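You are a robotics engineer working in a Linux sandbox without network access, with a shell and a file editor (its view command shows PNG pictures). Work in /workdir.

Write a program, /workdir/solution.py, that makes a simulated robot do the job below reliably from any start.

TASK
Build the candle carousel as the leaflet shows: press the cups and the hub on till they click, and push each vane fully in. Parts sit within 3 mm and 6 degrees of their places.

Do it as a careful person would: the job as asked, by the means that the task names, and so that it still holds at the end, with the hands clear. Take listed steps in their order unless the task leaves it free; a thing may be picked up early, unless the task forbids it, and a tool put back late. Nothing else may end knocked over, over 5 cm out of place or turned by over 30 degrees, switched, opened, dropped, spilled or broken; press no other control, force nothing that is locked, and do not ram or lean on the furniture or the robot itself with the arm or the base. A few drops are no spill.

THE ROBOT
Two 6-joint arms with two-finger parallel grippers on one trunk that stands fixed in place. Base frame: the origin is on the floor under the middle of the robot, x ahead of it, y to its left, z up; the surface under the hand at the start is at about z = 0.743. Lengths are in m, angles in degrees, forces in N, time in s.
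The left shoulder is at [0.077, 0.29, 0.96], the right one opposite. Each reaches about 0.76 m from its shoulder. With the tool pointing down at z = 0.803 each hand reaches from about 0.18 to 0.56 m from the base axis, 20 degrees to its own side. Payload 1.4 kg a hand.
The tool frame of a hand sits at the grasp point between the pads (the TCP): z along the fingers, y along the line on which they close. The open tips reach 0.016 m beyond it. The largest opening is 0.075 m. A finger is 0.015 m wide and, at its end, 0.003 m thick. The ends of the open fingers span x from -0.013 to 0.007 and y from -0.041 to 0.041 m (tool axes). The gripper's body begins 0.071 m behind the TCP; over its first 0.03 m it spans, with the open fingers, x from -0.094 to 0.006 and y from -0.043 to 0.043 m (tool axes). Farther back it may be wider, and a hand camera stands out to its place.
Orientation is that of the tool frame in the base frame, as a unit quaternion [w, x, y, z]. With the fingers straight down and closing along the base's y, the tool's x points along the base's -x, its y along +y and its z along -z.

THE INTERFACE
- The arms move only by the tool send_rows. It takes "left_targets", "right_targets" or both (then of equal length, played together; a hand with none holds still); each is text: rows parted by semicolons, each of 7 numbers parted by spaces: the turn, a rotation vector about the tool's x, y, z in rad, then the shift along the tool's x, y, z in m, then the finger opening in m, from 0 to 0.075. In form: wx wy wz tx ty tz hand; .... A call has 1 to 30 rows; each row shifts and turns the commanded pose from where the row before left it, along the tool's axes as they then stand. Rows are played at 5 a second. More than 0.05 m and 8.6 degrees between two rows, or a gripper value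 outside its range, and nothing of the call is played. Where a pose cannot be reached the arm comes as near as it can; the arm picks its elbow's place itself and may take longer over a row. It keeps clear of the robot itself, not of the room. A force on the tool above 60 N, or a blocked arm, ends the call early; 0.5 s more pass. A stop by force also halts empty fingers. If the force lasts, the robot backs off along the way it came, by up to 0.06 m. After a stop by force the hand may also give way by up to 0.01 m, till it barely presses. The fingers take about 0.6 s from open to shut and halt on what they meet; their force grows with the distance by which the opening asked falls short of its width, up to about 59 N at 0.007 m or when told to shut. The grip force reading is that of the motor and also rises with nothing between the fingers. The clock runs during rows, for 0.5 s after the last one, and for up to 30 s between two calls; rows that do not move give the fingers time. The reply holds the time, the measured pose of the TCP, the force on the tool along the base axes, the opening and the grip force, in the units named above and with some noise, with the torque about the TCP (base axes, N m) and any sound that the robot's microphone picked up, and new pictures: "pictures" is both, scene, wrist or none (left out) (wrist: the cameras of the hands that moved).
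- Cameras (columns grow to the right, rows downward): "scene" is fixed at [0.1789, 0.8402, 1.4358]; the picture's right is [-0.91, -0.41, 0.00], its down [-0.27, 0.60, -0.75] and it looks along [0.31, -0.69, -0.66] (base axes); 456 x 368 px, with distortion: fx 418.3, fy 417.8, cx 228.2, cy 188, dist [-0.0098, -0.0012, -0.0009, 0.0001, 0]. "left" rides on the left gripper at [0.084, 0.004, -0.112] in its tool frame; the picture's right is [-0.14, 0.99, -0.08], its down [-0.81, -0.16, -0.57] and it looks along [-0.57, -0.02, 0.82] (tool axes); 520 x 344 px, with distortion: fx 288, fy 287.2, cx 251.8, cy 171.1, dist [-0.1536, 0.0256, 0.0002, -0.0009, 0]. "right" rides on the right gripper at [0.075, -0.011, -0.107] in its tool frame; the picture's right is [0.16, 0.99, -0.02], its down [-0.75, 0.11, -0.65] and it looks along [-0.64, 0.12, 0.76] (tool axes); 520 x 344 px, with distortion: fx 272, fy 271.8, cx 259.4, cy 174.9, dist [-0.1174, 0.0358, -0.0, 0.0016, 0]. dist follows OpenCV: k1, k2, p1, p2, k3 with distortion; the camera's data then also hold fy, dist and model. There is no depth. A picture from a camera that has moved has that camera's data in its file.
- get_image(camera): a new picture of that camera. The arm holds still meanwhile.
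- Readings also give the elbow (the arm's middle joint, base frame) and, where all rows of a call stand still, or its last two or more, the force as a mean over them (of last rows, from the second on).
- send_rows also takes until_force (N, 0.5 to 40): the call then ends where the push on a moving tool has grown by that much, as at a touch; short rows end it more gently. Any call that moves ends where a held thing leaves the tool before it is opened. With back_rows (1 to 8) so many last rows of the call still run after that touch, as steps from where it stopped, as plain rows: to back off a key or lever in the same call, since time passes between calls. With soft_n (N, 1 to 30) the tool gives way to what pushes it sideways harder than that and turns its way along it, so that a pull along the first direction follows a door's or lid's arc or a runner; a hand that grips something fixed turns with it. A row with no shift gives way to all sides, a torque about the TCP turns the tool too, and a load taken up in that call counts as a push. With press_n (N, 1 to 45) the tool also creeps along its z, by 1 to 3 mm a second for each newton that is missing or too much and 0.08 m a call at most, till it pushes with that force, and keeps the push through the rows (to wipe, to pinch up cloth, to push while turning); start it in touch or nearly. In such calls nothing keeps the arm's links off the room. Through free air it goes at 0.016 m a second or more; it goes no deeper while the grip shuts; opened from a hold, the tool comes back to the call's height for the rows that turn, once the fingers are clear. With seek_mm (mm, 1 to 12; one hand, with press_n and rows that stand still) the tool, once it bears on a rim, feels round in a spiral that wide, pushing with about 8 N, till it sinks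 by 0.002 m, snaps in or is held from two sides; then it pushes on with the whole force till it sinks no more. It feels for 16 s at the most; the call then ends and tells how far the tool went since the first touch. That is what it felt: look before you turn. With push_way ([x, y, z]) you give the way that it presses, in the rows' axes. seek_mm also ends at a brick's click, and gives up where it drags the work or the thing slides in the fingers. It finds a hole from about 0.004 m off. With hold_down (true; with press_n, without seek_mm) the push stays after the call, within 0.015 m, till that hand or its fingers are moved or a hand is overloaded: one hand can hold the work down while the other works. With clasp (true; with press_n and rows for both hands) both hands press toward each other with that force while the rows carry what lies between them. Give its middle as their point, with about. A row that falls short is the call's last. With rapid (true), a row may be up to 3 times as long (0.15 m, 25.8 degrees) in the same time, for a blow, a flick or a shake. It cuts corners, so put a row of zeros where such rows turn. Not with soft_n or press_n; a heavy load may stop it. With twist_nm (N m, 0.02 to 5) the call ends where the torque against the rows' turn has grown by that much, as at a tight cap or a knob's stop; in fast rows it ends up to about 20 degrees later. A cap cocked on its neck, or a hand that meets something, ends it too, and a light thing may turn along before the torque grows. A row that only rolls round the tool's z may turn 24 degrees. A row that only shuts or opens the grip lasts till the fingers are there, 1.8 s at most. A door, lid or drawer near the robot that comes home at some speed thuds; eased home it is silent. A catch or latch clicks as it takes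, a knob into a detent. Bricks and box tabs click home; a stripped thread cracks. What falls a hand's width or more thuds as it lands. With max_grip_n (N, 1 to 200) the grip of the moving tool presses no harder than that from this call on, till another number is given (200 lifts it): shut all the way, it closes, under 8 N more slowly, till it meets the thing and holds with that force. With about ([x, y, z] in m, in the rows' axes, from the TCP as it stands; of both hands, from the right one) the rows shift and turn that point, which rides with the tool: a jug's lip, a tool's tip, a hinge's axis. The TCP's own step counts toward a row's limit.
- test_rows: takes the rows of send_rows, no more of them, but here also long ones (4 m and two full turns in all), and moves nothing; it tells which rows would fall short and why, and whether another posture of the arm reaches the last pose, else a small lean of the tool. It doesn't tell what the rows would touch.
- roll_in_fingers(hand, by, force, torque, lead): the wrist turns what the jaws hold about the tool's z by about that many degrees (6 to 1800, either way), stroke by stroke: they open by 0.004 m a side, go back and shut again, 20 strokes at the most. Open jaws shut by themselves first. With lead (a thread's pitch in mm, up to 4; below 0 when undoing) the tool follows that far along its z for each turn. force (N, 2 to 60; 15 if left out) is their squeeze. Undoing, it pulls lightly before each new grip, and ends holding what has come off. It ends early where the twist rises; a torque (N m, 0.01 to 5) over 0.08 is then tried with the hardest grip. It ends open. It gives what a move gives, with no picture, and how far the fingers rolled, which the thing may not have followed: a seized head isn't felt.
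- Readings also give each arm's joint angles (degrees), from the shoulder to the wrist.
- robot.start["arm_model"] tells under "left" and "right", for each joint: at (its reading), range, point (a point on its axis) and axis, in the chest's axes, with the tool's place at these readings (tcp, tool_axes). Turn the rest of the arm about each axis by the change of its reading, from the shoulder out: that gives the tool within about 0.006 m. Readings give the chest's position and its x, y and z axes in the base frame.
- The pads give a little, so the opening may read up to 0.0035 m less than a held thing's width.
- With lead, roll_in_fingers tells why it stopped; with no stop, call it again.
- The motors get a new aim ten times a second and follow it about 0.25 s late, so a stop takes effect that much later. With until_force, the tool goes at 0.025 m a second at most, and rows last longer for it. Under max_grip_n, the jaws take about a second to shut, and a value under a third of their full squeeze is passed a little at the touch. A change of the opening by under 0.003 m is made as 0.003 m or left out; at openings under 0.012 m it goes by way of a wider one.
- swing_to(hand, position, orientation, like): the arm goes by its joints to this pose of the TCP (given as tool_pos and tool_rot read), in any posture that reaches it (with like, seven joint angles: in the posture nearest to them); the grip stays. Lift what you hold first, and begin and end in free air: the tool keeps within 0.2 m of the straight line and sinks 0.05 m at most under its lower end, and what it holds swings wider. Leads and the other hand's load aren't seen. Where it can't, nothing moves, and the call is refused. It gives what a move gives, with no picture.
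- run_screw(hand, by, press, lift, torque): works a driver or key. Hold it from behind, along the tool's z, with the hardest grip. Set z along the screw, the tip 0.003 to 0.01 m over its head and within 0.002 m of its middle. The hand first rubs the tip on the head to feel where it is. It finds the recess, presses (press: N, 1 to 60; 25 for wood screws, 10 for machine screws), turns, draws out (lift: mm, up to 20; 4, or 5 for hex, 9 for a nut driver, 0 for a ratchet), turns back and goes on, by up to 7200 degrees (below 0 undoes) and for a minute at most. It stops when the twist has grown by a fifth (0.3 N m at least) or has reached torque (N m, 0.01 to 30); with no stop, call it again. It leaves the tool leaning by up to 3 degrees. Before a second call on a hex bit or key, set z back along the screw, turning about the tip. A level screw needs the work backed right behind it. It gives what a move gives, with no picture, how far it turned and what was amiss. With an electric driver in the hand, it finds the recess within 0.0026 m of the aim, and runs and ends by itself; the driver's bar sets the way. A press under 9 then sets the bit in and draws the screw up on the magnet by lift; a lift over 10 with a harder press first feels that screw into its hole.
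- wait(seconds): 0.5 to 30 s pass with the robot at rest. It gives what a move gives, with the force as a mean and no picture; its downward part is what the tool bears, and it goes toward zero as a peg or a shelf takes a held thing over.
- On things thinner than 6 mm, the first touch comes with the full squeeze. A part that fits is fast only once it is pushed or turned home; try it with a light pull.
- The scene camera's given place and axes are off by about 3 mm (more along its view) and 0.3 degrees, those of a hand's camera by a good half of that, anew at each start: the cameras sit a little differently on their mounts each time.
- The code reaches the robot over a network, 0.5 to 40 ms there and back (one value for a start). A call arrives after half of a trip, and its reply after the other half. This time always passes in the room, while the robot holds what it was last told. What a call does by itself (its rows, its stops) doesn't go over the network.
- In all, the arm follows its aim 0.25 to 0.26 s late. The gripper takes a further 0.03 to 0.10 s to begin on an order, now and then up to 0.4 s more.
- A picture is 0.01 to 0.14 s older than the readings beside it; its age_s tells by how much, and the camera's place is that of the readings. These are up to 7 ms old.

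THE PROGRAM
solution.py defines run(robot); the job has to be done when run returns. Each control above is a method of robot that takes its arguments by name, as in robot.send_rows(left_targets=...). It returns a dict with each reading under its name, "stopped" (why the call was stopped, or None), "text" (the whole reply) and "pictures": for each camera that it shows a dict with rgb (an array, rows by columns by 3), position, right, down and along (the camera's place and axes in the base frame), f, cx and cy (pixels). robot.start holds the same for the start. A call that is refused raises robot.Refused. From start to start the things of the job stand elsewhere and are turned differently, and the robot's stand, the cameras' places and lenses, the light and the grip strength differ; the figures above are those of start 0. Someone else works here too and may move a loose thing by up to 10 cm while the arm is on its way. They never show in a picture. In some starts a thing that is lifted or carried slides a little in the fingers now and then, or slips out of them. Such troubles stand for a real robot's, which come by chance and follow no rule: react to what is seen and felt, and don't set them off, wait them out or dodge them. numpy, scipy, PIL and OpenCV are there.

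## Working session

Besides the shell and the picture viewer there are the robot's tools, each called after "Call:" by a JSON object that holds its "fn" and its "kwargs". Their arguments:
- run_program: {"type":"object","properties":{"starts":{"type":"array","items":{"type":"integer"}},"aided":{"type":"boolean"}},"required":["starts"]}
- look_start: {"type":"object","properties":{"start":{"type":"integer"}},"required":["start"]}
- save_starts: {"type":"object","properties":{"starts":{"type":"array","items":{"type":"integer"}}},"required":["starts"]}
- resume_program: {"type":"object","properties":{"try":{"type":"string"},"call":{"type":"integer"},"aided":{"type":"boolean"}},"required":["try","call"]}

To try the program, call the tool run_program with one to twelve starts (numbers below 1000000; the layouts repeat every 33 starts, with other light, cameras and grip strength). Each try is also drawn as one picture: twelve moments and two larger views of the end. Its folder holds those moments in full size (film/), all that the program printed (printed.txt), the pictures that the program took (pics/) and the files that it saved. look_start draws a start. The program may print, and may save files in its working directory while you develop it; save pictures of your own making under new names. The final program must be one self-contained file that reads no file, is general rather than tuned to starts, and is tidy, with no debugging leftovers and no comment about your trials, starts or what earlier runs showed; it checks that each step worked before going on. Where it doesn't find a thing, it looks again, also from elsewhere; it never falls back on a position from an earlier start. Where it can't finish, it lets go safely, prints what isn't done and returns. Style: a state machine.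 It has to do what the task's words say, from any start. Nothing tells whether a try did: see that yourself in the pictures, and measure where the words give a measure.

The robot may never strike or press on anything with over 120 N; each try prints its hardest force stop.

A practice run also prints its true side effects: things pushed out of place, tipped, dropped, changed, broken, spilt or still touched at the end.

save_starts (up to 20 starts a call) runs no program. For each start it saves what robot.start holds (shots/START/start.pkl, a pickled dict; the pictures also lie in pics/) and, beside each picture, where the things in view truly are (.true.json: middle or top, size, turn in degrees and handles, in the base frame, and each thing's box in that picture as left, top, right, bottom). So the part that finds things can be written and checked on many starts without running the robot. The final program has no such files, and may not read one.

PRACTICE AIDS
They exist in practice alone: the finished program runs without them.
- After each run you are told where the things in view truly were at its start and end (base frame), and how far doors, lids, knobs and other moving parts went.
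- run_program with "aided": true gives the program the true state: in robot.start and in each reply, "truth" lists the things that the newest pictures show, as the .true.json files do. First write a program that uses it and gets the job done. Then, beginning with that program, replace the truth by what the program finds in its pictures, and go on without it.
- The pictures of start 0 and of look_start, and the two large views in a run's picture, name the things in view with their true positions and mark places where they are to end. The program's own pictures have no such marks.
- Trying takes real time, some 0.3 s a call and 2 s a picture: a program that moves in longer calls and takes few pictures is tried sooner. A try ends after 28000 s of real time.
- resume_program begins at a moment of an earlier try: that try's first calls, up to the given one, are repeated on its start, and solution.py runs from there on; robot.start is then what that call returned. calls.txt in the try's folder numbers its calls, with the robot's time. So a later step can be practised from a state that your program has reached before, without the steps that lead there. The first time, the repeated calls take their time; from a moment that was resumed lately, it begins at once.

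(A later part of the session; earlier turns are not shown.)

```bash
cd /workdir && cat src/e_plan.py src/f_find.py
```

```text
# ---------------------------------------------------------------------------
# Finding free ways for an arm.
# ---------------------------------------------------------------------------

BODY_SECTIONS = [((-1, -1), (0.125, 0.95)), ((-1, 0.74), (0.175, 0.86))]
ARM_GAP = 22 * MM
ROOMY = 25 * MM


class NoWay(Setback):
    """An arm found no free way, and has not moved."""


class Space:
    """The room that one arm has, with given finger width and load, among things and the other arm."""

    def __init__(self, arm, floor, cruise, parts, clutter, other_posture):
        self.arm, self.floor, self.cruise, self.parts = arm, floor, cruise, parts
        things = np.concatenate([clutter] + [part.skin() for part in parts])
        voxels = np.floor(things / (7 * MM)) @ (1, 1e3, 1e6)
        self.fine, self.coarse = (cKDTree(cloud, balanced_tree=False) for cloud in (things, things[np.unique(voxels, return_index=True)[1]]))
        centres, radii = arm.other.balls_at(other_posture)
        self.other = [(cKDTree(centres[radii == radius]), radius + ARM_GAP) for radius in set(radii)]
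        self.other_box = centres.min(0) - 0.13, centres.max(0) + 0.13
        self.load(max(arm.width, arm.opening), arm.held, arm.hold)

    def load(self, width, part=None, hold=None):
        self.links, self.centres, self.radii = self.arm.balls(width)
        if part:
            skin = carry(hold, SKINS[part.kind][::len(SKINS[part.kind]) // 250] * part.scale)
            self.links, self.radii = np.r_[self.links, [6] * len(skin)], np.r_[self.radii, [0] * len(skin)]
            self.centres = np.r_[self.centres, skin]
        return self

    def _spread(self, postures):
        """Where the balls are, and how far their centres are from the robot's trunk and the arm's own upper half."""
        links = self.arm.calibration.frames(postures)
        centres = np.empty((len(links), len(self.links), 3))
        for link in np.unique(self.links):
            mine = self.links == link
            centres[:, mine] = self.centres[mine] @ links[:, link, :3, :3].transpose(0, 2, 1) + links[:, None, link, :3, 3]
        upper = (centres - links[:, None, 1, :3, 3]) @ links[:, 1, :3, :3]
        upper[..., 2] -= np.clip(upper[..., 2], 0, LINKS[1, 2])
        own = [length(upper) - 55 * MM] + [length(centres[..., ::2] - centres[..., ::2].clip(*box)) for box in BODY_SECTIONS]
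        return centres, np.where(self.links == 6, np.min(own, 0), np.inf)

    def allows(self, aims):
        """Whether the motors may be aimed at these postures."""
        return joint_margin(aims).min() > 0 and (self._spread(aims)[1] > self.radii).all()

    def gaps(self, postures, enough=ROOMY):
        """How far the arm is from touching anything in each posture, as far as that is less than enough."""
        centres, own = self._spread(postures)
        gaps = np.minimum(centres[..., 2] - self.floor, own)
        thin, close = np.broadcast_to(self.radii < 5 * MM, gaps.shape), (centres == centres.clip(*self.other_box)).all(2)
        checks = [(self.fine, 0, thin, MM), (self.coarse, MM, ~thin, 0.04)] + [(*cloud, close, 0.04) for cloud in self.other]
        for tree, extra, chosen, largest in checks:
            if chosen.any():
                gaps[chosen] = np.minimum(gaps[chosen], tree.query(centres[chosen], distance_upper_bound=enough + extra + largest)[0] - extra)
        return np.minimum((gaps - self.radii).min(1), enough)

    def gap(self, *poses, enough=ROOMY):
        postures, margins = self.arm.calibration.posture(np.array(poses))
        return self.gaps(postures, enough).min() if margins.min() > 2 * DEG else -1.0

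    def hidden(self, points, tool):
        """The share of the points that parts hide from the hand's camera."""
        return np.any([part.hides(points, carry(tool, self.arm.lens)) for part in self.parts], 0).mean()

    def lowness(self, postures):
        """How far the hand or its load is below the height at which it should travel."""
        tools, mine = self.arm.calibration.frames(postures)[:, 6, 2], self.links == 6
        return np.maximum(self.cruise - tools[:, 3] - (tools[:, :3] @ self.centres[mine].T - self.radii[mine]).min(1), 0)

    def above(self, tool, height):
        """A pose of the tool that is up to this much higher, with a free straight way to it."""
        inward, need = unit((shoulder(self.arm.side) - tool[:3, 3]) * (1, 1, 0)), min(self.gap(tool) - MM, 5 * MM)
        for share, back in itertools.product((1, 0.6, 0.3), (0, 0.4, 0.8)):
            higher = nudged(tool, share * height * (EZ + back * inward))
            if self.arm.reaches(higher) and self.gap(*line(tool, higher, 0.012)[1:]) > need:
                return higher
        return tool

    def route(self, start, goal):
        """Postures, one a row, that lead from start to goal; near both, the way may be as narrow and low as it is there."""
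        def distance(a, b):
            return length((a - b) * (0.45, 0.45, 0.35, 0.22, 0.17, 0.12))

        def steps(a, b, stride):
            return np.linspace(a, b, int(distance(a, b) / stride) + 2)[1:]

        def free(a, b):
            postures = steps(a, b, 0.015)
            away = np.c_[distance(postures, start), distance(postures, goal)]
            need = np.minimum((end_gaps + 0.12 * care * away).min(1), ROOMY * care) - 2 * MM
            batches = np.array_split(random.permutation(len(postures)), len(postures) // 8 + 1)
            return ((self.lowness(postures) < np.maximum(end_lows - (care - 0.6) * away, 0).max(1) + 0.02).all()
                    and all((self.gaps(postures[batch]) > need[batch]).all() for batch in batches))

        end_gaps, end_lows, care = self.gaps([start, goal]), self.lowness([start, goal]), 1.0
        random = np.random.default_rng(0)
        trees, way = [[[start]], [[goal]]], [start, goal] if free(start, goal) else None
        for n in range(0 if way else 1500):
            care = max(1 - n / 1000, 0.35)
            mine, theirs = trees[n % 2], trees[1 - n % 2]
            lure = start + (goal - start) * random.random()
            lure[1:3] += ((-10 * DEG, 0) - lure[1:3]) * random.random()
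            lure = np.clip(lure + random.normal(0, min(5 + n / 10, 30) * DEG, 6), JOINT_LOW + 8 * DEG, JOINT_HIGH - 8 * DEG)
            branch = mine[distance(np.array([branch[-1] for branch in mine]), lure).argmin()]
            via = steps(branch[-1], lure, random.uniform(0.03, 0.2))[0]
            if abs(via[1:4].sum() - 60 * DEG) < 90 * DEG and via[2] > -60 * DEG and free(branch[-1], via):
                mine.append(branch + [via])
                rest = theirs[distance(np.array([branch[-1] for branch in theirs]), via).argmin()]
                if free(via, rest[-1]):
                    way = (mine[-1] + rest[::-1])[::-1 if n % 2 else 1]
                    break
        if way is None:
            raise NoWay(f"no free way for the {self.arm.side} arm")
        for i in range(len(way) - 2, 0, -1):
            if free(way[i - 1], way[i + 1]):
                del way[i]
        return np.concatenate([steps(a, b, 0.03) for a, b in zip(way, way[1:])])


# ---------------------------------------------------------------------------
# Finding parts: pictures are laid onto levels above the table, where only
# the colours and edges that truly lie at that height agree between them.
# ---------------------------------------------------------------------------

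CELL = 2 * MM
RAIL_HEIGHT = 14 * MM
RAILS = np.array([23, 83]) * MM


class Overview:
    def __init__(self, views, low=(0.14, -0.66), high=(0.86, 0.74)):
        self.views, self.low = views, np.array(low)
        self.coarse = np.ceil((np.array(high) - low) / (4 * CELL)).astype(int)
        self.levels = {}

    def level(self, height):
        """Edges (their direction doubled, as complex numbers) at a height, and how red, green and brassy it is there."""
        if height not in self.levels:
            cells = (np.moveaxis(np.indices(self.coarse), 0, -1) * 4 + 1.5) * CELL + self.low
            points = np.dstack([cells, np.full(self.coarse, height)])
            sums, total = 0, 0.3
            for view in self.views:
                near = np.minimum(0.4 / length(points - view.eye), 1) ** 3 * unit(view.eye - points)[..., 2]
                sight = cv2.resize(np.dstack([view.project(points), near]).astype(np.float32), None, fx=4, fy=4)
                colour = sample(view.colour, sight[..., :2])
                weight = sight[..., 2] * (sample(view.free, sight[..., :2]) > 7)
                down, across = np.gradient(colour, axis=(0, 1))
                edges = ((down + 1j * across) ** 2).sum(2)
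                sums = sums + weight * np.array([edges / (abs(edges) + 60), np.clip(redness(colour) / 0.15 - 2.2, 0, 1),
                                                 np.clip(greenness(colour) / 0.1 - 0.5, 0, 1), np.clip(yellowness(colour) / 0.12 - 1, 0, 1)])
                total = total + weight
            self.levels[height] = sums / total
        return self.levels[height][0], *self.levels[height][1:].real

    def outline_votes(self, corners, height, blur=0.6):
        """How well a flat outline lies on edges, for each place of its origin."""
        half = int(length(corners).max() / CELL + 3 * blur) + 2
        kernel = np.zeros((2 * half + 1,) * 2, complex)
        for a, b in zip(corners, np.roll(corners, -1, 0)):
            cells = np.round(half - np.linspace(a, b, 100)[:, :2] / CELL).astype(int)
            np.add.at(kernel, tuple(cells.T), -np.exp(-2j * heading(b - a)) * length(b - a))
        kernel = ndimage.gaussian_filter(kernel / abs(kernel).sum(), blur)
        return signal.fftconvolve(self.level(height)[0], kernel, "same").real

    def guesses(self, kind, floor, scale, lying=False):
        """Places at which a part of this kind may stand or lie at this height, the likeliest first."""
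        def circle(radius, height, blur=0.6):
            return self.outline_votes(turned((radius, 0)) * MM * scale, floor + height * MM * scale, blur)

        def colour(channel, *heights):
            votes = [ndimage.gaussian_filter(self.level(floor + height * MM * scale)[channel], 2.5) for height in heights]
            return np.min(votes, 0)

        yaws = None
        if kind == "vane":
            outline = np.array([(x, y, 0) for x, y in (TAB + BLADE)[::2] + (TAB + BLADE)[::-2]]) * MM * scale
            turns = np.arange(0, 360, 5) * DEG
            votes = np.array([self.outline_votes(carry(turn(EZ, a), outline), floor + 4 * MM, 0.9) for a in turns], np.float32)
            votes, yaws, floor = votes.max(0), turns[votes.argmax(0)], floor + 2 * MM
        elif lying:
            votes = {"cup": lambda: circle(16, 14, 1.2) * colour(3, 14) * 1.5,
                     "candle": lambda: ndimage.gaussian_filter(colour(1, 9), 7) * 2,
                     "fir": lambda: ndimage.gaussian_filter(colour(2, 12), 4),
                     "hub": lambda: colour(1, 36)}[kind]()
        else:
            votes = {"foot": lambda: np.max([circle(radius, 14, 1.5) for radius in range(102, 124, 3)], 0),
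                     "cup": lambda: (circle(18, 14) + circle(10, 28)) * colour(3, 14) / 2,
                     "spindle": lambda: circle(62, 8),
                     "candle": lambda: colour(1, 14, 28, 42),
                     "fir": lambda: colour(2, 28, 42),
                     "hub": lambda: colour(1, 42) - 0.5 * colour(1, 8)}[kind]()
        peaks = np.argwhere((votes == ndimage.maximum_filter(votes, 15)) & (votes > 0.08))
        return [pose([*(self.low + peak * CELL), floor], EZ * (0 if yaws is None else yaws[tuple(peak)]))
                for peak in peaks[np.argsort(-votes[tuple(peaks.T)])]]


def find_turn(part, views, others=()):
    """Turn the foot, spindle or hub about its axis so that its studs, pegs or faces lie as the pictures show."""
    if part.kind == "hub":
        tries = [Part("hub", part.pose @ turn(EZ, a * DEG), part.scale) for a in (0, 15, 30, -15)]
        scores = [fit({hub: freedoms((2, 2, 1), (0, 0, 5))}, views, others)[0] for hub in tries]
        part.pose = tries[np.argmax(scores)].pose
    elif part.kind in ("foot", "spindle"):
        pins = (STUDS if part.kind == "foot" else PEGS) + (0, 0, 4)
        turns = np.arange(-180 / len(pins), 180 / len(pins)) * DEG
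        points = part.point([carry(turn(EZ, a), pins * MM) for a in turns]).reshape(-1, 3)
        votes = np.zeros(len(turns))
        for view in views:
            pixels = view.project(points)
            seen = sample(view.free, pixels) > 5
            for other in others:
                seen &= ~other.hides(points, view.eye)
            brass = np.where(seen, yellowness(sample(view.colour, pixels)), 1.0).reshape(len(turns), -1).T.ravel()
            brass = ndimage.white_tophat(brass, 15 if part.kind == "foot" else 25, mode="wrap")
            votes += (np.minimum(brass, 0.2).reshape(len(pins), -1).T * seen.reshape(len(turns), -1)).sum(1)
        part.pose = part.pose @ turn(EZ, turns[ndimage.gaussian_filter1d(votes, 1.5, mode="wrap").argmax()])


def likeness(kind, at, scale, views, others=()):
    """How well the pictures show a part of this kind in about this pose, from 0 to 1."""
    return fit({Part(kind, at, scale): freedoms((1, 1, 1), (1, 1, 1))}, views, others)[0]


def turn_by_rider(part, seat, views, others):
    """Turn the part so that the seat comes under the rider that shows best on its circle. Tells whether one showed."""
    radius = length((seat.pose[:3, 3] - part.place)[:2])
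    circle = part.pose @ turn(EZ, np.arange(0, 2 * np.pi, 12 * MM / radius)) @ inverse(part.pose) @ seat.pose
    riders = [Part(seat.kind, at, part.scale) for at in circle]
    scores = [fit({rider: freedoms((1, 4, 1), axes=rider.pose[:3, :3])}, views, others)[0] for rider in riders]
    if max(scores) > 0.42:
        angle = heading(riders[np.argmax(scores)].place - part.place) - heading(seat.pose[:3, 3] - part.place)
        part.pose = part.pose @ turn(EZ, wrap(angle, 2 * np.pi / FITTINGS[seat.kind].count))
    return max(scores) > 0.42


def follow_turn(part, views, others):
    """Find the turn of a part that carries others; their places tell its like sides apart."""
    others = [other for other in others if other not in part.family()]
    seats = [seat for seat in part.seats if len(FITTINGS[seat.kind].places) > 1]
    taken = np.array([seat.part is not None for seat in seats])
    if part.kind == "hub" or not taken.any() or not turn_by_rider(part, seats[0], views, [part, *others]):
        find_turn(part, views, others)
    if 0 < taken.sum() < len(seats):
        shown = np.array([likeness(seat.kind, seat.pose, part.scale, views, [part, *others]) for seat in seats])
        merits = [np.roll(taken, k) @ np.maximum(shown, 0.3) + 0.15 * (k == 0) for k in range(len(seats))]
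        part.pose = part.pose @ turn(EZ, np.argmax(merits) * 2 * np.pi / len(seats))


def nearest_views(views, place, count=7):
    seeing = [view for view in views if sample(view.free, view.project(place + ring([0, 2, 4], 0.01))).max() > 8]
    return sorted(seeing, key=lambda view: length(view.eye - place))[:count]


def overlap(part, others):
    tree = cKDTree(part.skin()[::5, :2])
    return any((tree.query(other.skin()[::9, :2], distance_upper_bound=3 * MM)[0] < 1).mean() > 0.3
               or (cKDTree(other.skin()[::3, :2]).query(part.middle()[:2])[0] < 4 * MM) for other in others)


def find_standing(kind, count, overview, floor, scale, known):
    """Up to count parts of a kind that stand at this height, apart from the known things."""
    found = []
    doubt = freedoms((6, 6, 7), growth=0.04) if scale is None else freedoms((2, 2, 1.5), (0, 0, 2 * (kind == "vane")))
    guesses = (Part(kind, at, scale or 1.0) for at in overview.guesses(kind, floor, scale or 1.0))
    for part in itertools.islice((part for part in guesses if not overlap(part, known)), count + 4):
        views = nearest_views(overview.views, part.middle())
        if kind != "hub":
            fit({part: doubt}, views, known)
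        find_turn(part, views, known)
        found.append((fit({part: freedoms((1, 1, 1), (0, 0, 2), 0.01 * (scale is None))}, views, known)[0], part))
    chosen = []
    for score, part in sorted(found, key=lambda pair: -pair[0]):
        if score > 0.42 and len(chosen) < count and not overlap(part, chosen):
            chosen.append(part)
    return chosen


def find_strayed(kind, overview, floor, scale, known, seats):
    """Where a part may have come to rest, in any of its ways, on the table, on other things or in a seat; the likeliest first."""
    def apart(part, others):
        return all(length((other.middle() - part.middle())[:2]) > 16 * MM for other in others if other.kind == kind)

    def score(part, count, *doubts):
        views = nearest_views(overview.views, part.middle(), count)
        shares = [fit({part: freedoms([doubt] * 3, [2 * doubt] * 3)}, views, known)[0] for doubt in doubts]
        return shares[-1] * (len(views) > 1 and apart(part, known))

    tries = [Part(kind, nudged(seat.pose, out * seat.outward), scale) for seat in seats for out in (0, 10 * MM)]
    for height, tilt in itertools.product(floor + np.array([0, 16, 32]) * MM, RESTING_TILTS[kind]):
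        rest = resting_pose(kind, tilt * DEG, scale) if tilt else np.eye(4)
        places = (at for at in overview.guesses(kind, height, scale, tilt > 0) if apart(Part(kind, at @ rest, scale), known))
        yaws = np.arange(0, 360, 30) if tilt % 180 else (0, 20, 40) if kind == "hub" else (0,)
        tries += [Part(kind, at @ turn(EZ, yaw * DEG) @ rest, scale) for at in itertools.islice(places, 4) for yaw in yaws]
    tries.sort(key=lambda part: -score(part, 3, 4))
    found = []
    for share, part in sorted(((score(part, 6, 3, 1), part) for part in tries[:10]), key=lambda pair: -pair[0]):
        if share > 0.42 and apart(part, found):
            if tilt_of(part.pose) < 6 * DEG:
                part.pose = pose(part.middle(), EZ * heading(part.pose[:3, 0])) @ pose(-SKINS[kind].mean(0) * scale)
            found.append(part)
    return found


def follow_creep(vane, views, others):
    """Find how far a fitted vane has crept out of its slot; it droops the more, the farther. Tells how well it shows."""
    seat, across = vane.seat, np.cross(EZ, vane.seat.outward)
    tries = [Part("vane", nudged(seat.pose, out * MM * seat.outward, across / (23 - out)), vane.scale) for out in (0, 4, 8, 12)]
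    others = [other for other in others if other is not vane]
    shares = [fit({trial: freedoms((2.5, 1, 1), (2, 2, 2), axes=seat.pose[:3, :3])}, views, others)[0] for trial in tries]
    vane.pose = tries[np.argmax(shares)].pose
    return max(shares)
```

```bash
cd /workdir && cat src/g_bench.py
```

```text
# ---------------------------------------------------------------------------
# The bench: what is known of the scene, and moving and looking in it.
# ---------------------------------------------------------------------------

REST = np.array([20, -12, 10, 65, 0, 0]) * DEG
TOUR = np.array([(-30, -25, 35, 40, -10, 30), (-35, 5, 5, 70, -5, -10), (-45, 25, -5, 65, 10, 20), (-50, 30, -20, 76, 35, -70),
                 (-35, 5, 20, 65, 20, -70), (-30, -15, 20, 70, 25, -70), (0, -20, 30, 70, -35, -75), (0, 5, 0, 70, -10, 10),
                 (-5, 0, 20, 75, 30, 35), (10, -20, 15, 75, 0, 55), (25, -20, 30, 65, -20, 75), (50, 10, 0, 70, -35, 50),
                 (40, 0, 5, 76, -25, -15), (30, -10, 45, 20, 10, -45)]) * DEG
GAZE = unit(np.array([-0.33, 0, 0.94]))
USUAL_TABLE = 0.743
TRAVEL_HEIGHT = 0.11


def mirrored(arm, posture):
    return posture * np.where(np.array(JOINT_AXES) == 1, 1, SIDES[arm.side])


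def grid(low, high, step):
    return combinations(*(np.arange(a, b + step / 2, step) for a, b in zip(low, high))).T


class Bench:
    def __init__(self, robot):
        self.arms = []
        self.arms += [Arm(robot, side, self.arms) for side in SIDES]
        self.foot, self.parts, self.clutter = None, [], np.zeros((1, 3))
        self.table, self.scale = USUAL_TABLE, None
        self.unseen_height = 0.09
        self.borders, self.rails = None, None
        self.random = np.random.default_rng(0)

    def all(self, kind):
        return [part for part in self.parts if part.kind == kind]

    def loose(self, *kinds):
        return [part for part in self.parts if part.kind in kinds and not part.seat]

    def astray(self):
        return [part for part in self.parts if part.missed > 1]

    def besides(self, part):
        return [thing for thing in self.parts + self.arms if thing is not part]

    def free_seats(self, kind):
        return [seat for part in self.foot.family() for seat in part.seats if seat.kind == kind and not seat.part]

    def undone(self):
        """How many parts of each kind are still to be fitted, in the leaflet's order."""
        counts = {kind: fitting.count - len(self.all(kind)) + len(self.loose(kind)) for kind, fitting in FITTINGS.items()}
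        return {kind: count for kind, count in counts.items() if count}

    def resting(self, without=()):
        return [part for part in self.parts if part not in without and all(part is not arm.held for arm in self.arms)]

    def points(self, without=()):
        return np.concatenate([self.clutter] + [part.skin() for part in self.resting(without)])

    def inside(self, places):
        """How far the places lie within the patch of table over which the kit was spread."""
        return -(places[..., :2] @ self.borders[:, :2].T + self.borders[:, 2]).max(-1)

    def space(self, arm, without=(), alone=False):
        return Space(arm, self.table + self.unseen_height - 3 * MM, self.table + TRAVEL_HEIGHT, self.resting(without),
                     self.clutter, mirrored(arm.other, REST) if alone else arm.other.posture)

    def go(self, arm, posture):
        arm.trim = np.zeros(6)
        arm.follow(self.space(arm).route(arm.posture, posture))

    def move(self, arm, goal):
        if not arm.reaches(goal, 0):
            raise Setback("a pose is out of reach")
        self.go(arm, arm.calibration.posture(goal)[0])

    def rise(self, arm, height):
        arm.glide(self.space(arm).above(arm.tool, height))

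    def rest(self, arm):
        if abs(arm.posture - mirrored(arm, REST)).max() > 3 * DEG:
            self.go(arm, mirrored(arm, REST))

    def showing(self, part, views):
        """Those of the views in which the part should be well seen."""
        return [view for view in views if length(part.middle() - view.eye) < 0.6 and len(outline_of(part, view, self.besides(part))[0]) >= 25]

    def likeness(self, part, views):
        return likeness(part.kind, part.pose, part.scale, views, self.besides(part))

    def look(self, arm):
        """A view from where the arm is. Counts for each loose part how many views in a row have failed to show it."""
        view = arm.look()
        for part in self.resting():
            if not part.seat and self.showing(part, [view]):
                part.missed = part.missed + 1 if self.likeness(part, [view]) < 0.25 else 0
        return view

    def viewpoints(self, arm, points, apart_from, distance, slope):
        """Poses of the hand for seeing the points from another side than the given views do, the best first."""
        target = points.mean(0)
        yaws, pitches, extras = combinations(np.arange(-90, 91, 15) * DEG, np.arange(0, 61, 10) * DEG, (0, 0.04, 0.09, 0.16, 0.25, 0.36))
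        poses = hand_pose(target, arm.bearing(target) + yaws, pitches) @ pose(-arm.lens - np.outer(distance + extras, GAZE))
        sights = poses[:, :3, :3] @ GAZE
        costs = 4 * extras + 0.6 * abs(np.arcsin(-sights[:, 2]) - slope) + 0.05 * abs(yaws)
        costs += np.max([(sights @ unit(target - view.eye)) ** 2 for view in apart_from] or [0], 0)
        space, queue = self.space(arm), sorted((costs[number], number, False) for number in np.flatnonzero(arm.reaches(poses, 4 * DEG)))
        while queue:
            cost, number, checked = heapq.heappop(queue)
            if checked:
                yield poses[number]
            elif space.gap(poses[number]) > 20 * MM:
                hidden = [thing.hides(points, carry(poses[number], arm.lens)) for thing in self.parts + [arm.other]]
                heapq.heappush(queue, (cost + 2 * np.any(hidden, 0).mean(), number, True))

    def look_at(self, arm, points, apart_from=(), distance=0.25, slope=50 * DEG):
        """A list with a view of the points, or an empty one if the arm can get none."""
        for at in itertools.islice(self.viewpoints(arm, np.atleast_2d(points), apart_from, distance, slope), 0, 30, 10):
            try:
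                self.move(arm, at)
            except NoWay:
                continue
            return [self.look(arm)]
        return []

    def tour(self, wander):
        """Views of the whole table from many postures of both arms."""
        views = []
        for arm in self.arms:
            self.rest(arm.other)
            arm.spread()
            for posture in TOUR[::int(SIDES[arm.side])]:
                posture = mirrored(arm, posture) + wander * self.random.uniform(-1, 1, 6) * (1, 0, 0, 0.5, 1, 2)
                if not self.parts or self.space(arm).gaps([posture])[0] > 20 * MM:
                    self.go(arm, posture)
                    views.append(arm.look())
        return views

    def get_bearings(self, overview):
        """Calibrate the arms, find the foot, which tells the table's height and the kit's size, and then the other parts."""
        marks, misfit = calibrate(overview.views, [arm.calibration for arm in self.arms])
        for self.foot in find_standing("foot", 1, overview, self.table, None, []) if misfit < 2 else ():
            self.parts, self.table, self.scale = [self.foot], self.foot.place[2], self.foot.scale
            for kind in ("spindle", "candle", "fir", "hub", "vane", "cup"):
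                floor = self.table + RAIL_HEIGHT * self.scale * (kind == "vane")
                self.parts += find_standing(kind, FITTINGS[kind].count, overview, floor, self.scale, self.parts)
            self.map_surroundings(marks)

    def find_foot(self, overview):
        """Find the foot again, with all that it carries, if it has been moved. Tells whether its place is known."""
        if self.foot in self.astray():
            for found in find_standing("foot", 1, overview, self.table, self.scale, self.resting(self.foot.family())):
                self.foot.pose, self.foot.missed = nudged(self.foot.pose, found.place - self.foot.place), 0
                for part in self.foot.family():
                    follow_turn(part, nearest_views(overview.views, part.place, 4), self.parts)
        return self.foot not in self.astray()

    def nearest_arms(self, place):
        return sorted(self.arms, key=lambda arm: length(place - shoulder(arm.side)) + bool(arm.held))

    def look_around(self, arm, place, distance, slopes):
        views = []
        self.rest(arm.other)
        arm.spread()
        for slope in slopes:
            views += self.look_at(arm, place, views, distance, slope * DEG)
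        return views

    def trace(self, kind, overview):
        """Add a part that has strayed, if the overview and then closer looks show one. Tells whether they did."""
        scene = self.table, self.scale, self.resting(), self.free_seats(kind)
        for guess in find_strayed(kind, overview, *scene)[:2]:
            place = guess.middle()
            views = self.look_around(self.nearest_arms(place)[0], place, 0.2, (65, 40, 40)) + nearest_views(overview.views, place, 3)
            for part in find_strayed(kind, Overview(views, place[:2] - 0.13, place[:2] + 0.13), *scene):
                self.parts.append(part)
                for seat in self.free_seats(kind):
                    if length(part.place - seat.pose[:3, 3]) < (14 if kind == "vane" else 4) * MM and not FITTINGS[kind].clicks:
                        part.seat, seat.part = seat, part
                return True
        return False

    def map_surroundings(self, marks):
        """Note the patch of table in use, the vanes' ribbed rest, and the marks seen on other things."""
        kit = np.concatenate([part.skin()[::3] for part in self.parts])
        self.borders = ConvexHull(kit[:, :2]).equations
        marks = marks[(marks[:, 2] > self.table) & (cKDTree(kit[:, :2]).query(marks[:, :2])[0] > 20 * MM)]
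        marks = marks[(cKDTree(marks).query(marks, 3)[0][:, 2] < 40 * MM) & (self.inside(marks) < 0) & (marks[:, 0] > 0.2)]
        clouds = [self.clutter, marks]
        vanes = self.all("vane")
        if vanes:
            frame = pose(self.table * EZ, EZ * heading(np.mean([vane.pose[:3, 0] for vane in vanes], 0)))
            tabs = carry(inverse(frame), [vane.place for vane in vanes])[:, :2]
            low, high = tabs.min(0) - (0.01, 0.04), tabs.max(0) + (0.1 * self.scale + 0.015, 0.04)
            ribs = itertools.product(np.add.outer(tabs[:, 0], RAILS * self.scale).ravel(), np.arange(low[1], high[1], 3 * MM))
            clouds += [carry(frame, grid([*low, MM], [*high, MM], 10 * MM)), carry(frame, [(x, y, RAIL_HEIGHT) for x, y in ribs])]
            self.rails = frame, tabs[:, 1].min(), tabs[:, 1].max()
        self.clutter = np.concatenate(clouds)

    def confirm(self, part, views, doubt):
        """Refine the part's pose, and make sure that the newest view shows it there."""
        tilt = 2 * (tilt_of(part.pose) > 10 * DEG)
        yaw = max(tilt, 0.7 * doubt * (part.kind not in ("cup", "candle", "fir")))
        fit({part: freedoms((doubt, doubt, 1.5), (tilt, tilt, yaw))}, views, self.besides(part))
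        newest = self.showing(part, views)[-1:]
        if newest and self.likeness(part, newest) < 0.33:
            self.miss(part)
        self.check()

    def miss(self, part):
        (self.foot if part.seat else part).missed = 2

    def unseat(self, part):
        part.seat.part = part.seat = None
        self.miss(part)

    def check(self):
        for part in self.astray():
            raise Setback(f"a {part.kind} is not where it was")
```

```bash
cd /workdir && cat src/h_jobs.py
```

```text
# ---------------------------------------------------------------------------
# Choosing the next job. Costs are rough measures of risk; 1 is about one more grip.
# ---------------------------------------------------------------------------

FULL_SQUEEZE, TAPER_SQUEEZE, LIGHT_SQUEEZE = 200, 15, 5
Job = namedtuple("Job", "manner arm part grip goal")


class Grip(namedtuple("Grip", "tool width cost squeeze room sink", defaults=[FULL_SQUEEZE, 18 * MM, 0.0])):
    """A way to hold a part. The tool's pose is in the part's frame; from there it may sink onto the support."""

    @property
    def opening(self):
        return self.width + self.room


# For each round part: the fingertips' height and reach past the axis, the width there (all in mm), a cost, and the
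# squeeze. Tapered parts shoot out of a hard grip.
GRIP_PLACES = {
    "foot": [(32, 6, 5.4, 0, FULL_SQUEEZE)],
    "cup": [(17, 2, 23, 0, FULL_SQUEEZE)],
    "candle": [(26, 7, 18, 0, FULL_SQUEEZE), (48, 3, 18, 0.6, FULL_SQUEEZE)],
    "spindle": [(130, 8, 18, 0, FULL_SQUEEZE)],
    "fir": [(9, 3, 29, 0, FULL_SQUEEZE), (26.5, 3, 24.2, 1.5, TAPER_SQUEEZE), (39.5, 3, 17, 2.0, TAPER_SQUEEZE)],
    "hub": [(31.5, 3, 22, 0, FULL_SQUEEZE)],
}
PITCHES = np.array([-55, -40, -25, 5, 13, 21, 29, 37, 45, 52, 58, 63, 68]) * DEG
# The height and the width at which a fallen part is taken from any side.
WAISTS = {"cup": (13.5, 36), "candle": (42, 18), "spindle": (110, 18), "fir": (17, 29), "hub": (39, 22)}
SPINS = turn(EZ, np.arange(24) * 15 * DEG)
SHUT_TIPS = np.concatenate([HAND_PIECES[0].skin(MM) * (1, way, 1) for way in (1, -1)])
FINGER_FACES = [((-9, 0, 7), (-24, 0, 19)), ((6.6, 0, 7), (24, 0, -1)), ((-1, 4, 7), (0, 24, 4)), ((-1, -4, 7), (0, -24, 4))]
BACK = pose(-45 * MM * EZ)
HOVER = 32 * MM
HOOK_ROOM = 4.5 * MM
FIRM_PUSH = 46
NEVER = 99.0
REGRIP = 2.5


def corner_grips(scale, yaw):
    """Grips across a vane where it is widest, the hand looking toward the heading yaw."""
    return [Grip(hand_pose(np.array((86 * scale, 0, 3 + 3 * abs(lean))) * MM, yaw, lean) @ pose(np.array((-2.5 - 4 * lean, 0, -16)) * MM),
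                 43.5 * scale * MM, 4 * (lean - 8 * DEG) ** 2 - 1.3, room=9 * MM, sink=8 * MM) for lean in np.arange(-16, 33, 8) * DEG]


def grips_of(kind, scale):
    """The grips with which a part can be fitted."""
    if kind == "vane":
        return corner_grips(scale, np.pi)
    return [Grip(hand_pose(EZ * (height * scale + past * np.cos(pitch) + 4 * abs(np.sin(pitch))) * MM, 0, pitch)
                 @ pose((-3 * MM, 0, (past - 16) * MM)), width * scale * MM, cost + abs(pitch - 30 * DEG) / (100 * DEG), squeeze)
            for height, past, width, cost, squeeze in GRIP_PLACES[kind] for pitch in PITCHES]


def spare_grips(part):
    """Further grips, for moving a part that lies awkwardly."""
    if part.kind == "vane":
        return corner_grips(part.scale, 0)
    height, width = np.multiply(WAISTS[part.kind], part.scale * MM)
    return [Grip(hand_pose(height * EZ, 0, pitch) @ pose((-2 * MM, 0, -12 * MM)), width, 0.5)
            for pitch in np.arange(-180, 180, 8) * DEG if part.fallen and abs(abs(pitch) - tilt_of(part.pose)) < 55 * DEG]


def hooks_of(vane, pull):
    """The ways to set the fingertips behind a vane's long edge, each with the pose into which it turns the vane.

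    Both tips side by side set that edge square to the pull; shut and sideways they reach farther.
    """
    side, hooks = -np.sign(vane.pose[:3, 1] @ pull), []
    edge = pose(np.array((74, 19.4 * side, 0)) * vane.scale * MM, EZ * side * 102.3 * DEG)
    square = pose((vane.pose @ edge)[:3, 3], EZ * heading(-pull))
    for pitch, roll in itertools.product(np.arange(20, 61, 5) * DEG, (0, -90 * DEG, 90 * DEG)):
        tool = hand_pose((0, 14 * MM * side, -6 * MM), 0, pitch, roll) @ pose(-FINGER_TIP[0] + 4.5 * MM * EX * bool(roll))
        points = carry(tool, SHUT_TIPS)
        tool = square @ nudged(tool, (HOOK_ROOM - points[abs(points[:, 2]) < 2 * MM, 0].min()) * EX)
        hooks.append((Grip(inverse(vane.pose) @ tool, 0.0, pitch + abs(roll), room=24 * MM * (not roll)),
                      vane.pose if roll else square @ inverse(edge)))
    return hooks


def prods_of(vane):
    """The ways to set a face of the shut fingers before the outer end of a fitted vane, and the stroke that pushes it in.

    A drooping vane jams unless its end is lifted on the way.
    """
    seat, run_up = vane.seat, vane.seat.way_left(vane) + 8 * MM
    way = 0.6 * EZ - seat.outward
    start = pose(carry(seat.pose, 0.1 * vane.scale * EX) - 3 * MM * EZ - run_up * way, EZ * heading(seat.outward)) @ turn(EY, 4 * DEG)
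    prods = []
    for (point, normal), roll in itertools.product(FINGER_FACES, np.arange(-75, 46, 15) * DEG):
        face, across = pose(np.multiply(point, MM)), unit(np.cross(EZ, normal))
        face[:3, :3] = np.c_[-unit(np.array(normal)), across, unit(np.cross(across, normal))]
        prods.append(Grip(inverse(vane.pose) @ start @ turn(EX, -roll) @ inverse(face), 0.0, (roll + 0.2) ** 2, room=0.0))
    return prods, (run_up + 5 * MM) * way


def easiest(space, tools, costs, way_out, to_see=None, pressing=False, limit=NEVER):
    """Of tool poses to work in, come to and leave again: the cost and the number of the best."""
    arm = space.arm
    postures, margins = zip(*(arm.calibration.posture(poses) for poses in (tools, tools @ BACK, pose(way_out) @ tools)))
    postures, margin = np.array(postures), np.min(margins, 0)
    costs = costs + (postures[0, :, 4:] ** 2) @ (0.5, 0.1) + np.clip(1 - margin / (10 * DEG), 0, 1) + NEVER * (margin < 1.5 * DEG)
    if pressing:
        costs = costs + (np.maximum(FIRM_PUSH - arm.lasting_push(postures[0]), 0) / 12) ** 2
    least, best = NEVER, 0
    for number in np.argsort(costs):
        if costs[number] >= min(least, limit):
            break
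        gap = space.gaps(postures[:, number], 10 * MM).min()
        cost = costs[number] + (10 * MM - gap) / (4 * MM) + NEVER * (gap < 2 * MM)
        if cost < least and to_see is not None:
            cost += space.hidden(to_see, tools[number])
        if pressing and cost < least:
            posture = postures[0, number]
            cost += 3 * (not space.allows(posture - arm.calibration.values[0] + np.outer((10, 22, 34, FIRM_PUSH), arm.bend(posture))))
        if cost < least:
            least, best = cost, number
    return least, best


def spins_of(kind):
    return SPINS[:1] if kind == "vane" else SPINS


def seating(space, seat, grips, limit=NEVER):
    """The best of the grips for bringing a part onto a seat: cost, grip, and the part's turn on the seat."""
    grips, spins = [grip for grip in grips if grip.cost < NEVER] or grips, spins_of(seat.kind)
    tools = np.concatenate([nudged(seat.pose, 3 * MM * EZ * (not seat.base)) @ spins @ grip.tool for grip in grips])
    cost, number = easiest(space.load(max(grip.opening for grip in grips)), tools,
                           np.repeat([grip.cost for grip in grips], len(spins)), seat.outward * (seat.depth + HOVER),
                           seat.entrance, bool(seat.base) and FITTINGS[seat.kind].clicks, limit)
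    return cost, grips[number // len(spins)], spins[number % len(spins)]


def cheapest(options):
    cost, choice = min(options, key=lambda option: option[0], default=(NEVER, None))
    return choice if cost < NEVER else None


class Planner:
    def __init__(self, bench):
        self.bench, self.site, self.whim = bench, None, 0.0

    def varied(self, grips):
        """After setbacks the costs are shaken, so that the same thing is not tried again and again."""
        return [grip._replace(cost=grip.cost + self.whim * self.bench.random.random()) for grip in grips]

    def pickings(self, arm, part, at=None, without=(), spare=()):
        """Each grip, turned round the part as suits the arm best, with the cost of taking the part that way."""
        space, spins, found = self.bench.space(arm, [part, *without], True), spins_of(part.kind), []
        for grip in self.varied([*grips_of(part.kind, part.scale), *spare]):
            tools = (part.pose if at is None else at) @ spins @ grip.tool
            cost, number = easiest(space.load(grip.opening), tools, grip.cost + 2 * abs(tools[:, 2, 1]), 20 * MM * EZ)
            found.append(grip._replace(tool=spins[number] @ grip.tool, cost=cost))
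        return found

    def choose_site(self):
        """Where the foot should stand: near both arms, clear of the vanes, with few parts in its way there."""
        bench, foot = self.bench, self.bench.foot
        small = bench.loose("cup", "candle", "spindle", "fir", "hub")
        sites = np.r_[[foot.place[:2]], grid((0.36, -0.25), (0.7, 0.2), 0.01)]
        paths = np.linspace(foot.place[:2], sites, 12)
        fixed = cKDTree(bench.points([*foot.family(), *small])[:, :2]).query(paths)[0]
        costs = NEVER * ((bench.inside(sites) < 0.07) | (fixed.min(0) < min(0.125 * bench.scale, fixed[0, 0] - MM)))
        costs += 0.7 * (length(sites - sites[0]) > 0) + length(sites - sites[0])
        costs += sum(self.obstructs(part, paths) for part in small)
        reaches = np.array([length(sites - shoulder(side)[:2]) for side in SIDES])
        costs += (np.maximum(reaches.min(0) - 0.45, 0) / 0.03) ** 2 + ((np.maximum(reaches - 0.52, 0) / 0.06) ** 2).sum(0)
        for vane in bench.loose("vane"):
            costs += (np.maximum(0.3 - length(sites - vane.middle()[:2]), 0) / 0.04) ** 2
        return sites[costs.argmin()]

    def obstructs(self, part, paths):
        """For each path of the foot, whether it comes closer to the part than is safe."""
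        gaps = cKDTree(part.skin()[::4, :2]).query(paths)[0] - 0.112 * self.bench.scale
        return gaps.min(0) < np.minimum(10 * MM, gaps[0] - MM)

    def spots(self, part, near):
        """Free places on the table for a part, with costs; those at a handy distance from the given arms are cheap."""
        bench = self.bench
        places, skin = grid((0.26, -0.5), (0.66, 0.5), 0.01), SKINS[part.kind] - SKINS[part.kind].mean(0)
        radius = length(skin[:, :2 + part.fallen]).max() * part.scale
        room = cKDTree(bench.points([part])[::3, :2]).query(places)[0] - radius
        lane = np.linspace(bench.foot.place[:2], bench.foot.place[:2] if self.site is None else self.site, 12)
        room = np.minimum(room, cKDTree(lane).query(places)[0] - 0.125 * bench.scale - radius)
        costs = np.maximum(0.06 - room, 0) / 0.03 + NEVER * ((room < 0.015) | (bench.inside(places) < min(radius, 0.04)))
        costs += sum((abs(length(places - shoulder(arm.side)[:2]) - 0.42) / 0.12) ** 2 for arm in near)
        for _ in range(8):
            place = places[costs.argmin()]
            if costs.min() < NEVER:
                yield costs.min(), np.array([*place, bench.table])
            costs = costs + NEVER * (length(places - place) < 0.05)

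    def berths(self, part, arm, taker):
        """Seats on the table, with costs. A fallen part that cannot be stood up at once is laid crosswise before the taker."""
        tilts = [tilt for tilt in RESTING_TILTS[part.kind] if tilt * DEG < tilt_of(part.pose) + 25 * DEG]
        for (cost, place), (stage, tilt) in itertools.product(self.spots(part, {arm, taker}), enumerate(tilts)):
            for yaw in (100, 140, 180, 220, 260) if part.kind == "vane" else (90, 270) if tilt else (0,):
                at = pose(place, EZ * (taker.bearing(place) + yaw * DEG)) @ resting_pose(part.kind, tilt * DEG, part.scale)
                yield cost + 2 * REGRIP * stage, Seat(part.kind, None, at)

    def shift(self, part, taker=None):
        """Jobs, with costs, that put the part on a free spot, which the taker reaches if there is one."""
        least = NEVER
        for arm in self.bench.arms:
            grips, space = self.pickings(arm, part, spare=spare_grips(part)), self.bench.space(arm, [part], True)
            for extra, berth in self.berths(part, arm, taker or arm) if min(grip.cost for grip in grips) < NEVER else ():
                cost, grip, _ = seating(space, berth, grips, least - extra)
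                if cost + extra < least:
                    spare = spare_grips(part) if tilt_of(berth.pose) > DEG else ()
                    again = min(grip.cost for grip in self.pickings(taker or arm, part, berth.pose, spare=spare))
                    if again < (NEVER if spare else REGRIP - 1):
                        least = min(least, cost + extra + max(again, 0))
                        yield cost + extra + max(again, 0), Job("carry", arm, part, grip, berth)

    def unblock(self, part):
        """Jobs that take away a neighbour which keeps the hands from the part."""
        for other in self.bench.loose("cup", "candle", "spindle", "fir", "hub"):
            if other is not part and length(other.place - part.place) < 0.25:
                if min(grip.cost for arm in self.bench.arms for grip in self.pickings(arm, part, without=[other])) < NEVER:
                    yield from self.shift(other)

    def slide(self, part, goal, manner="slide", grips=None, arms=None):
        """Jobs that move the part to the goal without lifting it."""
        path, spins = line(part.pose, goal, 0.03), spins_of(part.kind)
        for arm in arms or self.bench.arms:
            start, way = (self.bench.space(arm, without, True) for without in ([part], part.family()))
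            for grip in self.varied(grips or grips_of(part.kind, part.scale)):
                tools = path[:, None] @ spins @ grip.tool
                postures, margins = (np.array(column) for column in zip(*map(arm.calibration.posture, tools)))
                costs = grip.cost + postures[-1, :, 4:] ** 2 @ (0.5, 0.1) + NEVER * (margins.min(0) < 3 * DEG)
                costs += NEVER * ~arm.reaches(tools[-1] @ BACK)
                for number in np.flatnonzero(costs < NEVER):
                    costs[number] += NEVER * (way.load(grip.opening).gaps(postures[1:, number], 6 * MM).min() < 4 * MM)
                cost, number = easiest(start.load(grip.opening), tools[0], costs, 0 * EZ)
                yield cost, Job(manner, arm, part, grip._replace(tool=spins[number] @ grip.tool), goal)

    def spin(self, part, angle):
        """Jobs that turn the part by the angle, or by as much of it as one grip can."""
        angle /= np.ceil(abs(angle) / (91 * DEG))
        for share in (1, 0.5):
            for cost, job in self.slide(part, part.pose @ turn(EZ, share * angle)):
                yield cost / share + 1 / share, job._replace(grip=job.grip._replace(squeeze=LIGHT_SQUEEZE)) if part.seat else job

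    def rake(self, vane, arm):
        """Jobs that draw a vane along the rails to where the arm can take it."""
        frame, first, last = self.bench.rails
        toward = np.sign((shoulder(arm.side) - vane.place) @ frame[:3, 1])
        now = carry(inverse(frame), vane.place)[1]
        others = cKDTree(np.concatenate([part.skin()[::3] for part in self.bench.parts if part is not vane]))
        hooks = [(hook, left) for hook, left in hooks_of(vane, toward * frame[:3, 1]) if arm.reaches(vane.pose @ hook.tool)]
        for distance in np.arange(0.005, toward * ((last if toward > 0 else first) - now) + 0.012, 0.01):
            stroke, again = toward * distance * frame[:3, 1], {}
            for hook, left in hooks:
                end = nudged(left, stroke)
                if (hook.room or 0.02 < distance < 0.06) and others.query(carry(end, SKINS["vane"][::5] * vane.scale))[0].min() > 8 * MM:
                    if hook.room not in again:
                        again[hook.room] = min(REGRIP + 0.5, *(grip.cost for grip in self.pickings(arm, vane, end)))
                    for cost, job in self.slide(vane, nudged(vane.pose, stroke), "rake", [hook], [arm]):
                        yield cost + 2 * again[hook.room] - 2 * distance, job._replace(goal=(stroke, end))

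    def prod(self, vanes):
        """The job that pushes one of these vanes back in, or else one that turns them into reach."""
        options = []
        for vane, arm in itertools.product(vanes, self.bench.arms):
            prods, stroke = prods_of(vane)
            tools = vane.pose @ [prod.tool for prod in prods]
            costs = [prod.cost for prod in self.varied(prods)] + NEVER * ~arm.reaches(pose(stroke) @ tools)
            cost, number = easiest(self.bench.space(arm, (), True).load(0), tools, costs, 0 * EZ)
            options.append((cost, Job("prod", arm, vane, prods[number], stroke)))
        return cheapest(options) or cheapest(self.spin(vanes[0].seat.base, 90 * DEG))

    def fetch(self, parts, arm):
        """Jobs that bring one of the parts to where the arm can take it well."""
        jobs = [option for part in parts for option in self.shift(part, arm)]
        jobs += [option for part in parts if part.kind == "vane" for option in self.rake(part, arm)]
        return jobs if cheapest(jobs) else [option for part in parts for option in self.unblock(part)]

    def best_turn(self, table, seats, arm, grips, limit):
        """The cost of seating a part with one of the grips, if below the limit, and the turn that the table needs first."""
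        start, least, best = table.pose, NEVER, 0
        for angle in np.outer(np.arange(0, 181, 15), (DEG, -DEG)).ravel()[1:None if FITTINGS[seats[0].kind].count > 1 else 2]:
            effort = bool(angle) + abs(angle) / (180 * DEG)
            if effort + min(grip.cost for grip in grips) < min(least, limit) - 0.2:
                table.pose = start @ turn(EZ, angle)
                space = self.bench.space(arm, (), True)
                cost = effort + min(seating(space, seat, grips, min(least, limit) - effort)[0] for seat in seats)
                if cost < min(least, limit) - 0.2:
                    least, best = cost, angle
        table.pose = start
        return least, best

    def options(self, kind, parts):
        """Costs of the ways to fit one of these parts, each with a function that gives its first job."""
        bench, seats, found, pickings = self.bench, self.bench.free_seats(kind), [], {}
        table = bench.foot if kind == "candle" else seats[0].base
        for arm in bench.arms:
            space, pickings[arm] = bench.space(arm, (), True), [self.pickings(arm, part) for part in parts]
            for (part, grips), seat in itertools.product(zip(parts, pickings[arm]), seats):
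                cost, grip, _ = seating(space, seat, grips)
                found.append((cost, lambda job=Job("carry", arm, part, grip, seat): job))
        for arm in bench.arms:
            grips = [min(alike, key=lambda grip: grip.cost) for alike in zip(*pickings[arm])]
            cost, angle = self.best_turn(table, seats, arm, grips, min(cost for cost, _ in found))
            job = cheapest(self.spin(table, angle)) if angle else None
            found += [(cost, lambda job=job: job)] if job else []
        handy, limit = [grip._replace(cost=max(grip.cost, 0) + REGRIP) for grip in grips_of(kind, bench.scale)], min(cost for cost, _ in found)
        return found + [(self.best_turn(table, seats, arm, handy, limit)[0], lambda arm=arm: cheapest(self.fetch(parts, arm)))
                        for arm in bench.arms]

    def next_job(self, kind):
        bench, foot = self.bench, self.bench.foot
        if self.site is None:
            self.site = self.choose_site()
        if bench.loose("spindle") and length(self.site - foot.place[:2]) > 15 * MM:
            lane = np.linspace(foot.place[:2], self.site, 12)
            blocking = [part for part in bench.loose("cup", "candle", "spindle", "fir", "hub") if self.obstructs(part, lane)]
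            moves = [option for part in blocking for option in self.shift(part)]
            # On its way the foot is turned, so that a gap between the candles will face the nearer arm.
            toward = min((shoulder(side)[:2] - self.site for side in SIDES), key=length)
            angle = wrap(heading(toward) - heading(foot.pose[:3, 0]) - 45 * DEG, 90 * DEG)
            goal = nudged(foot.pose, [*(self.site - foot.place[:2]), 0], EZ * angle)
            job = cheapest(moves if blocking else self.slide(foot, goal))
            if job:
                return job
        self.site = foot.place[:2]
        groups = [bench.loose(kind)]
        if kind == "vane":
            # The row beside the carousel goes first, before fitted vanes hang over it.
            gaps = [abs((vane.middle() - foot.place) @ bench.rails[0][:3, 0]) for vane in groups[0]]
            groups.insert(0, [vane for vane, gap in zip(groups[0], gaps) if gap < min(gaps) + 0.06])
        plans = (plan for parts in groups for cost, plan in sorted(self.options(kind, parts), key=lambda option: option[0]) if cost < NEVER)
        return next(filter(None, (plan() for plan in plans)), None)
```

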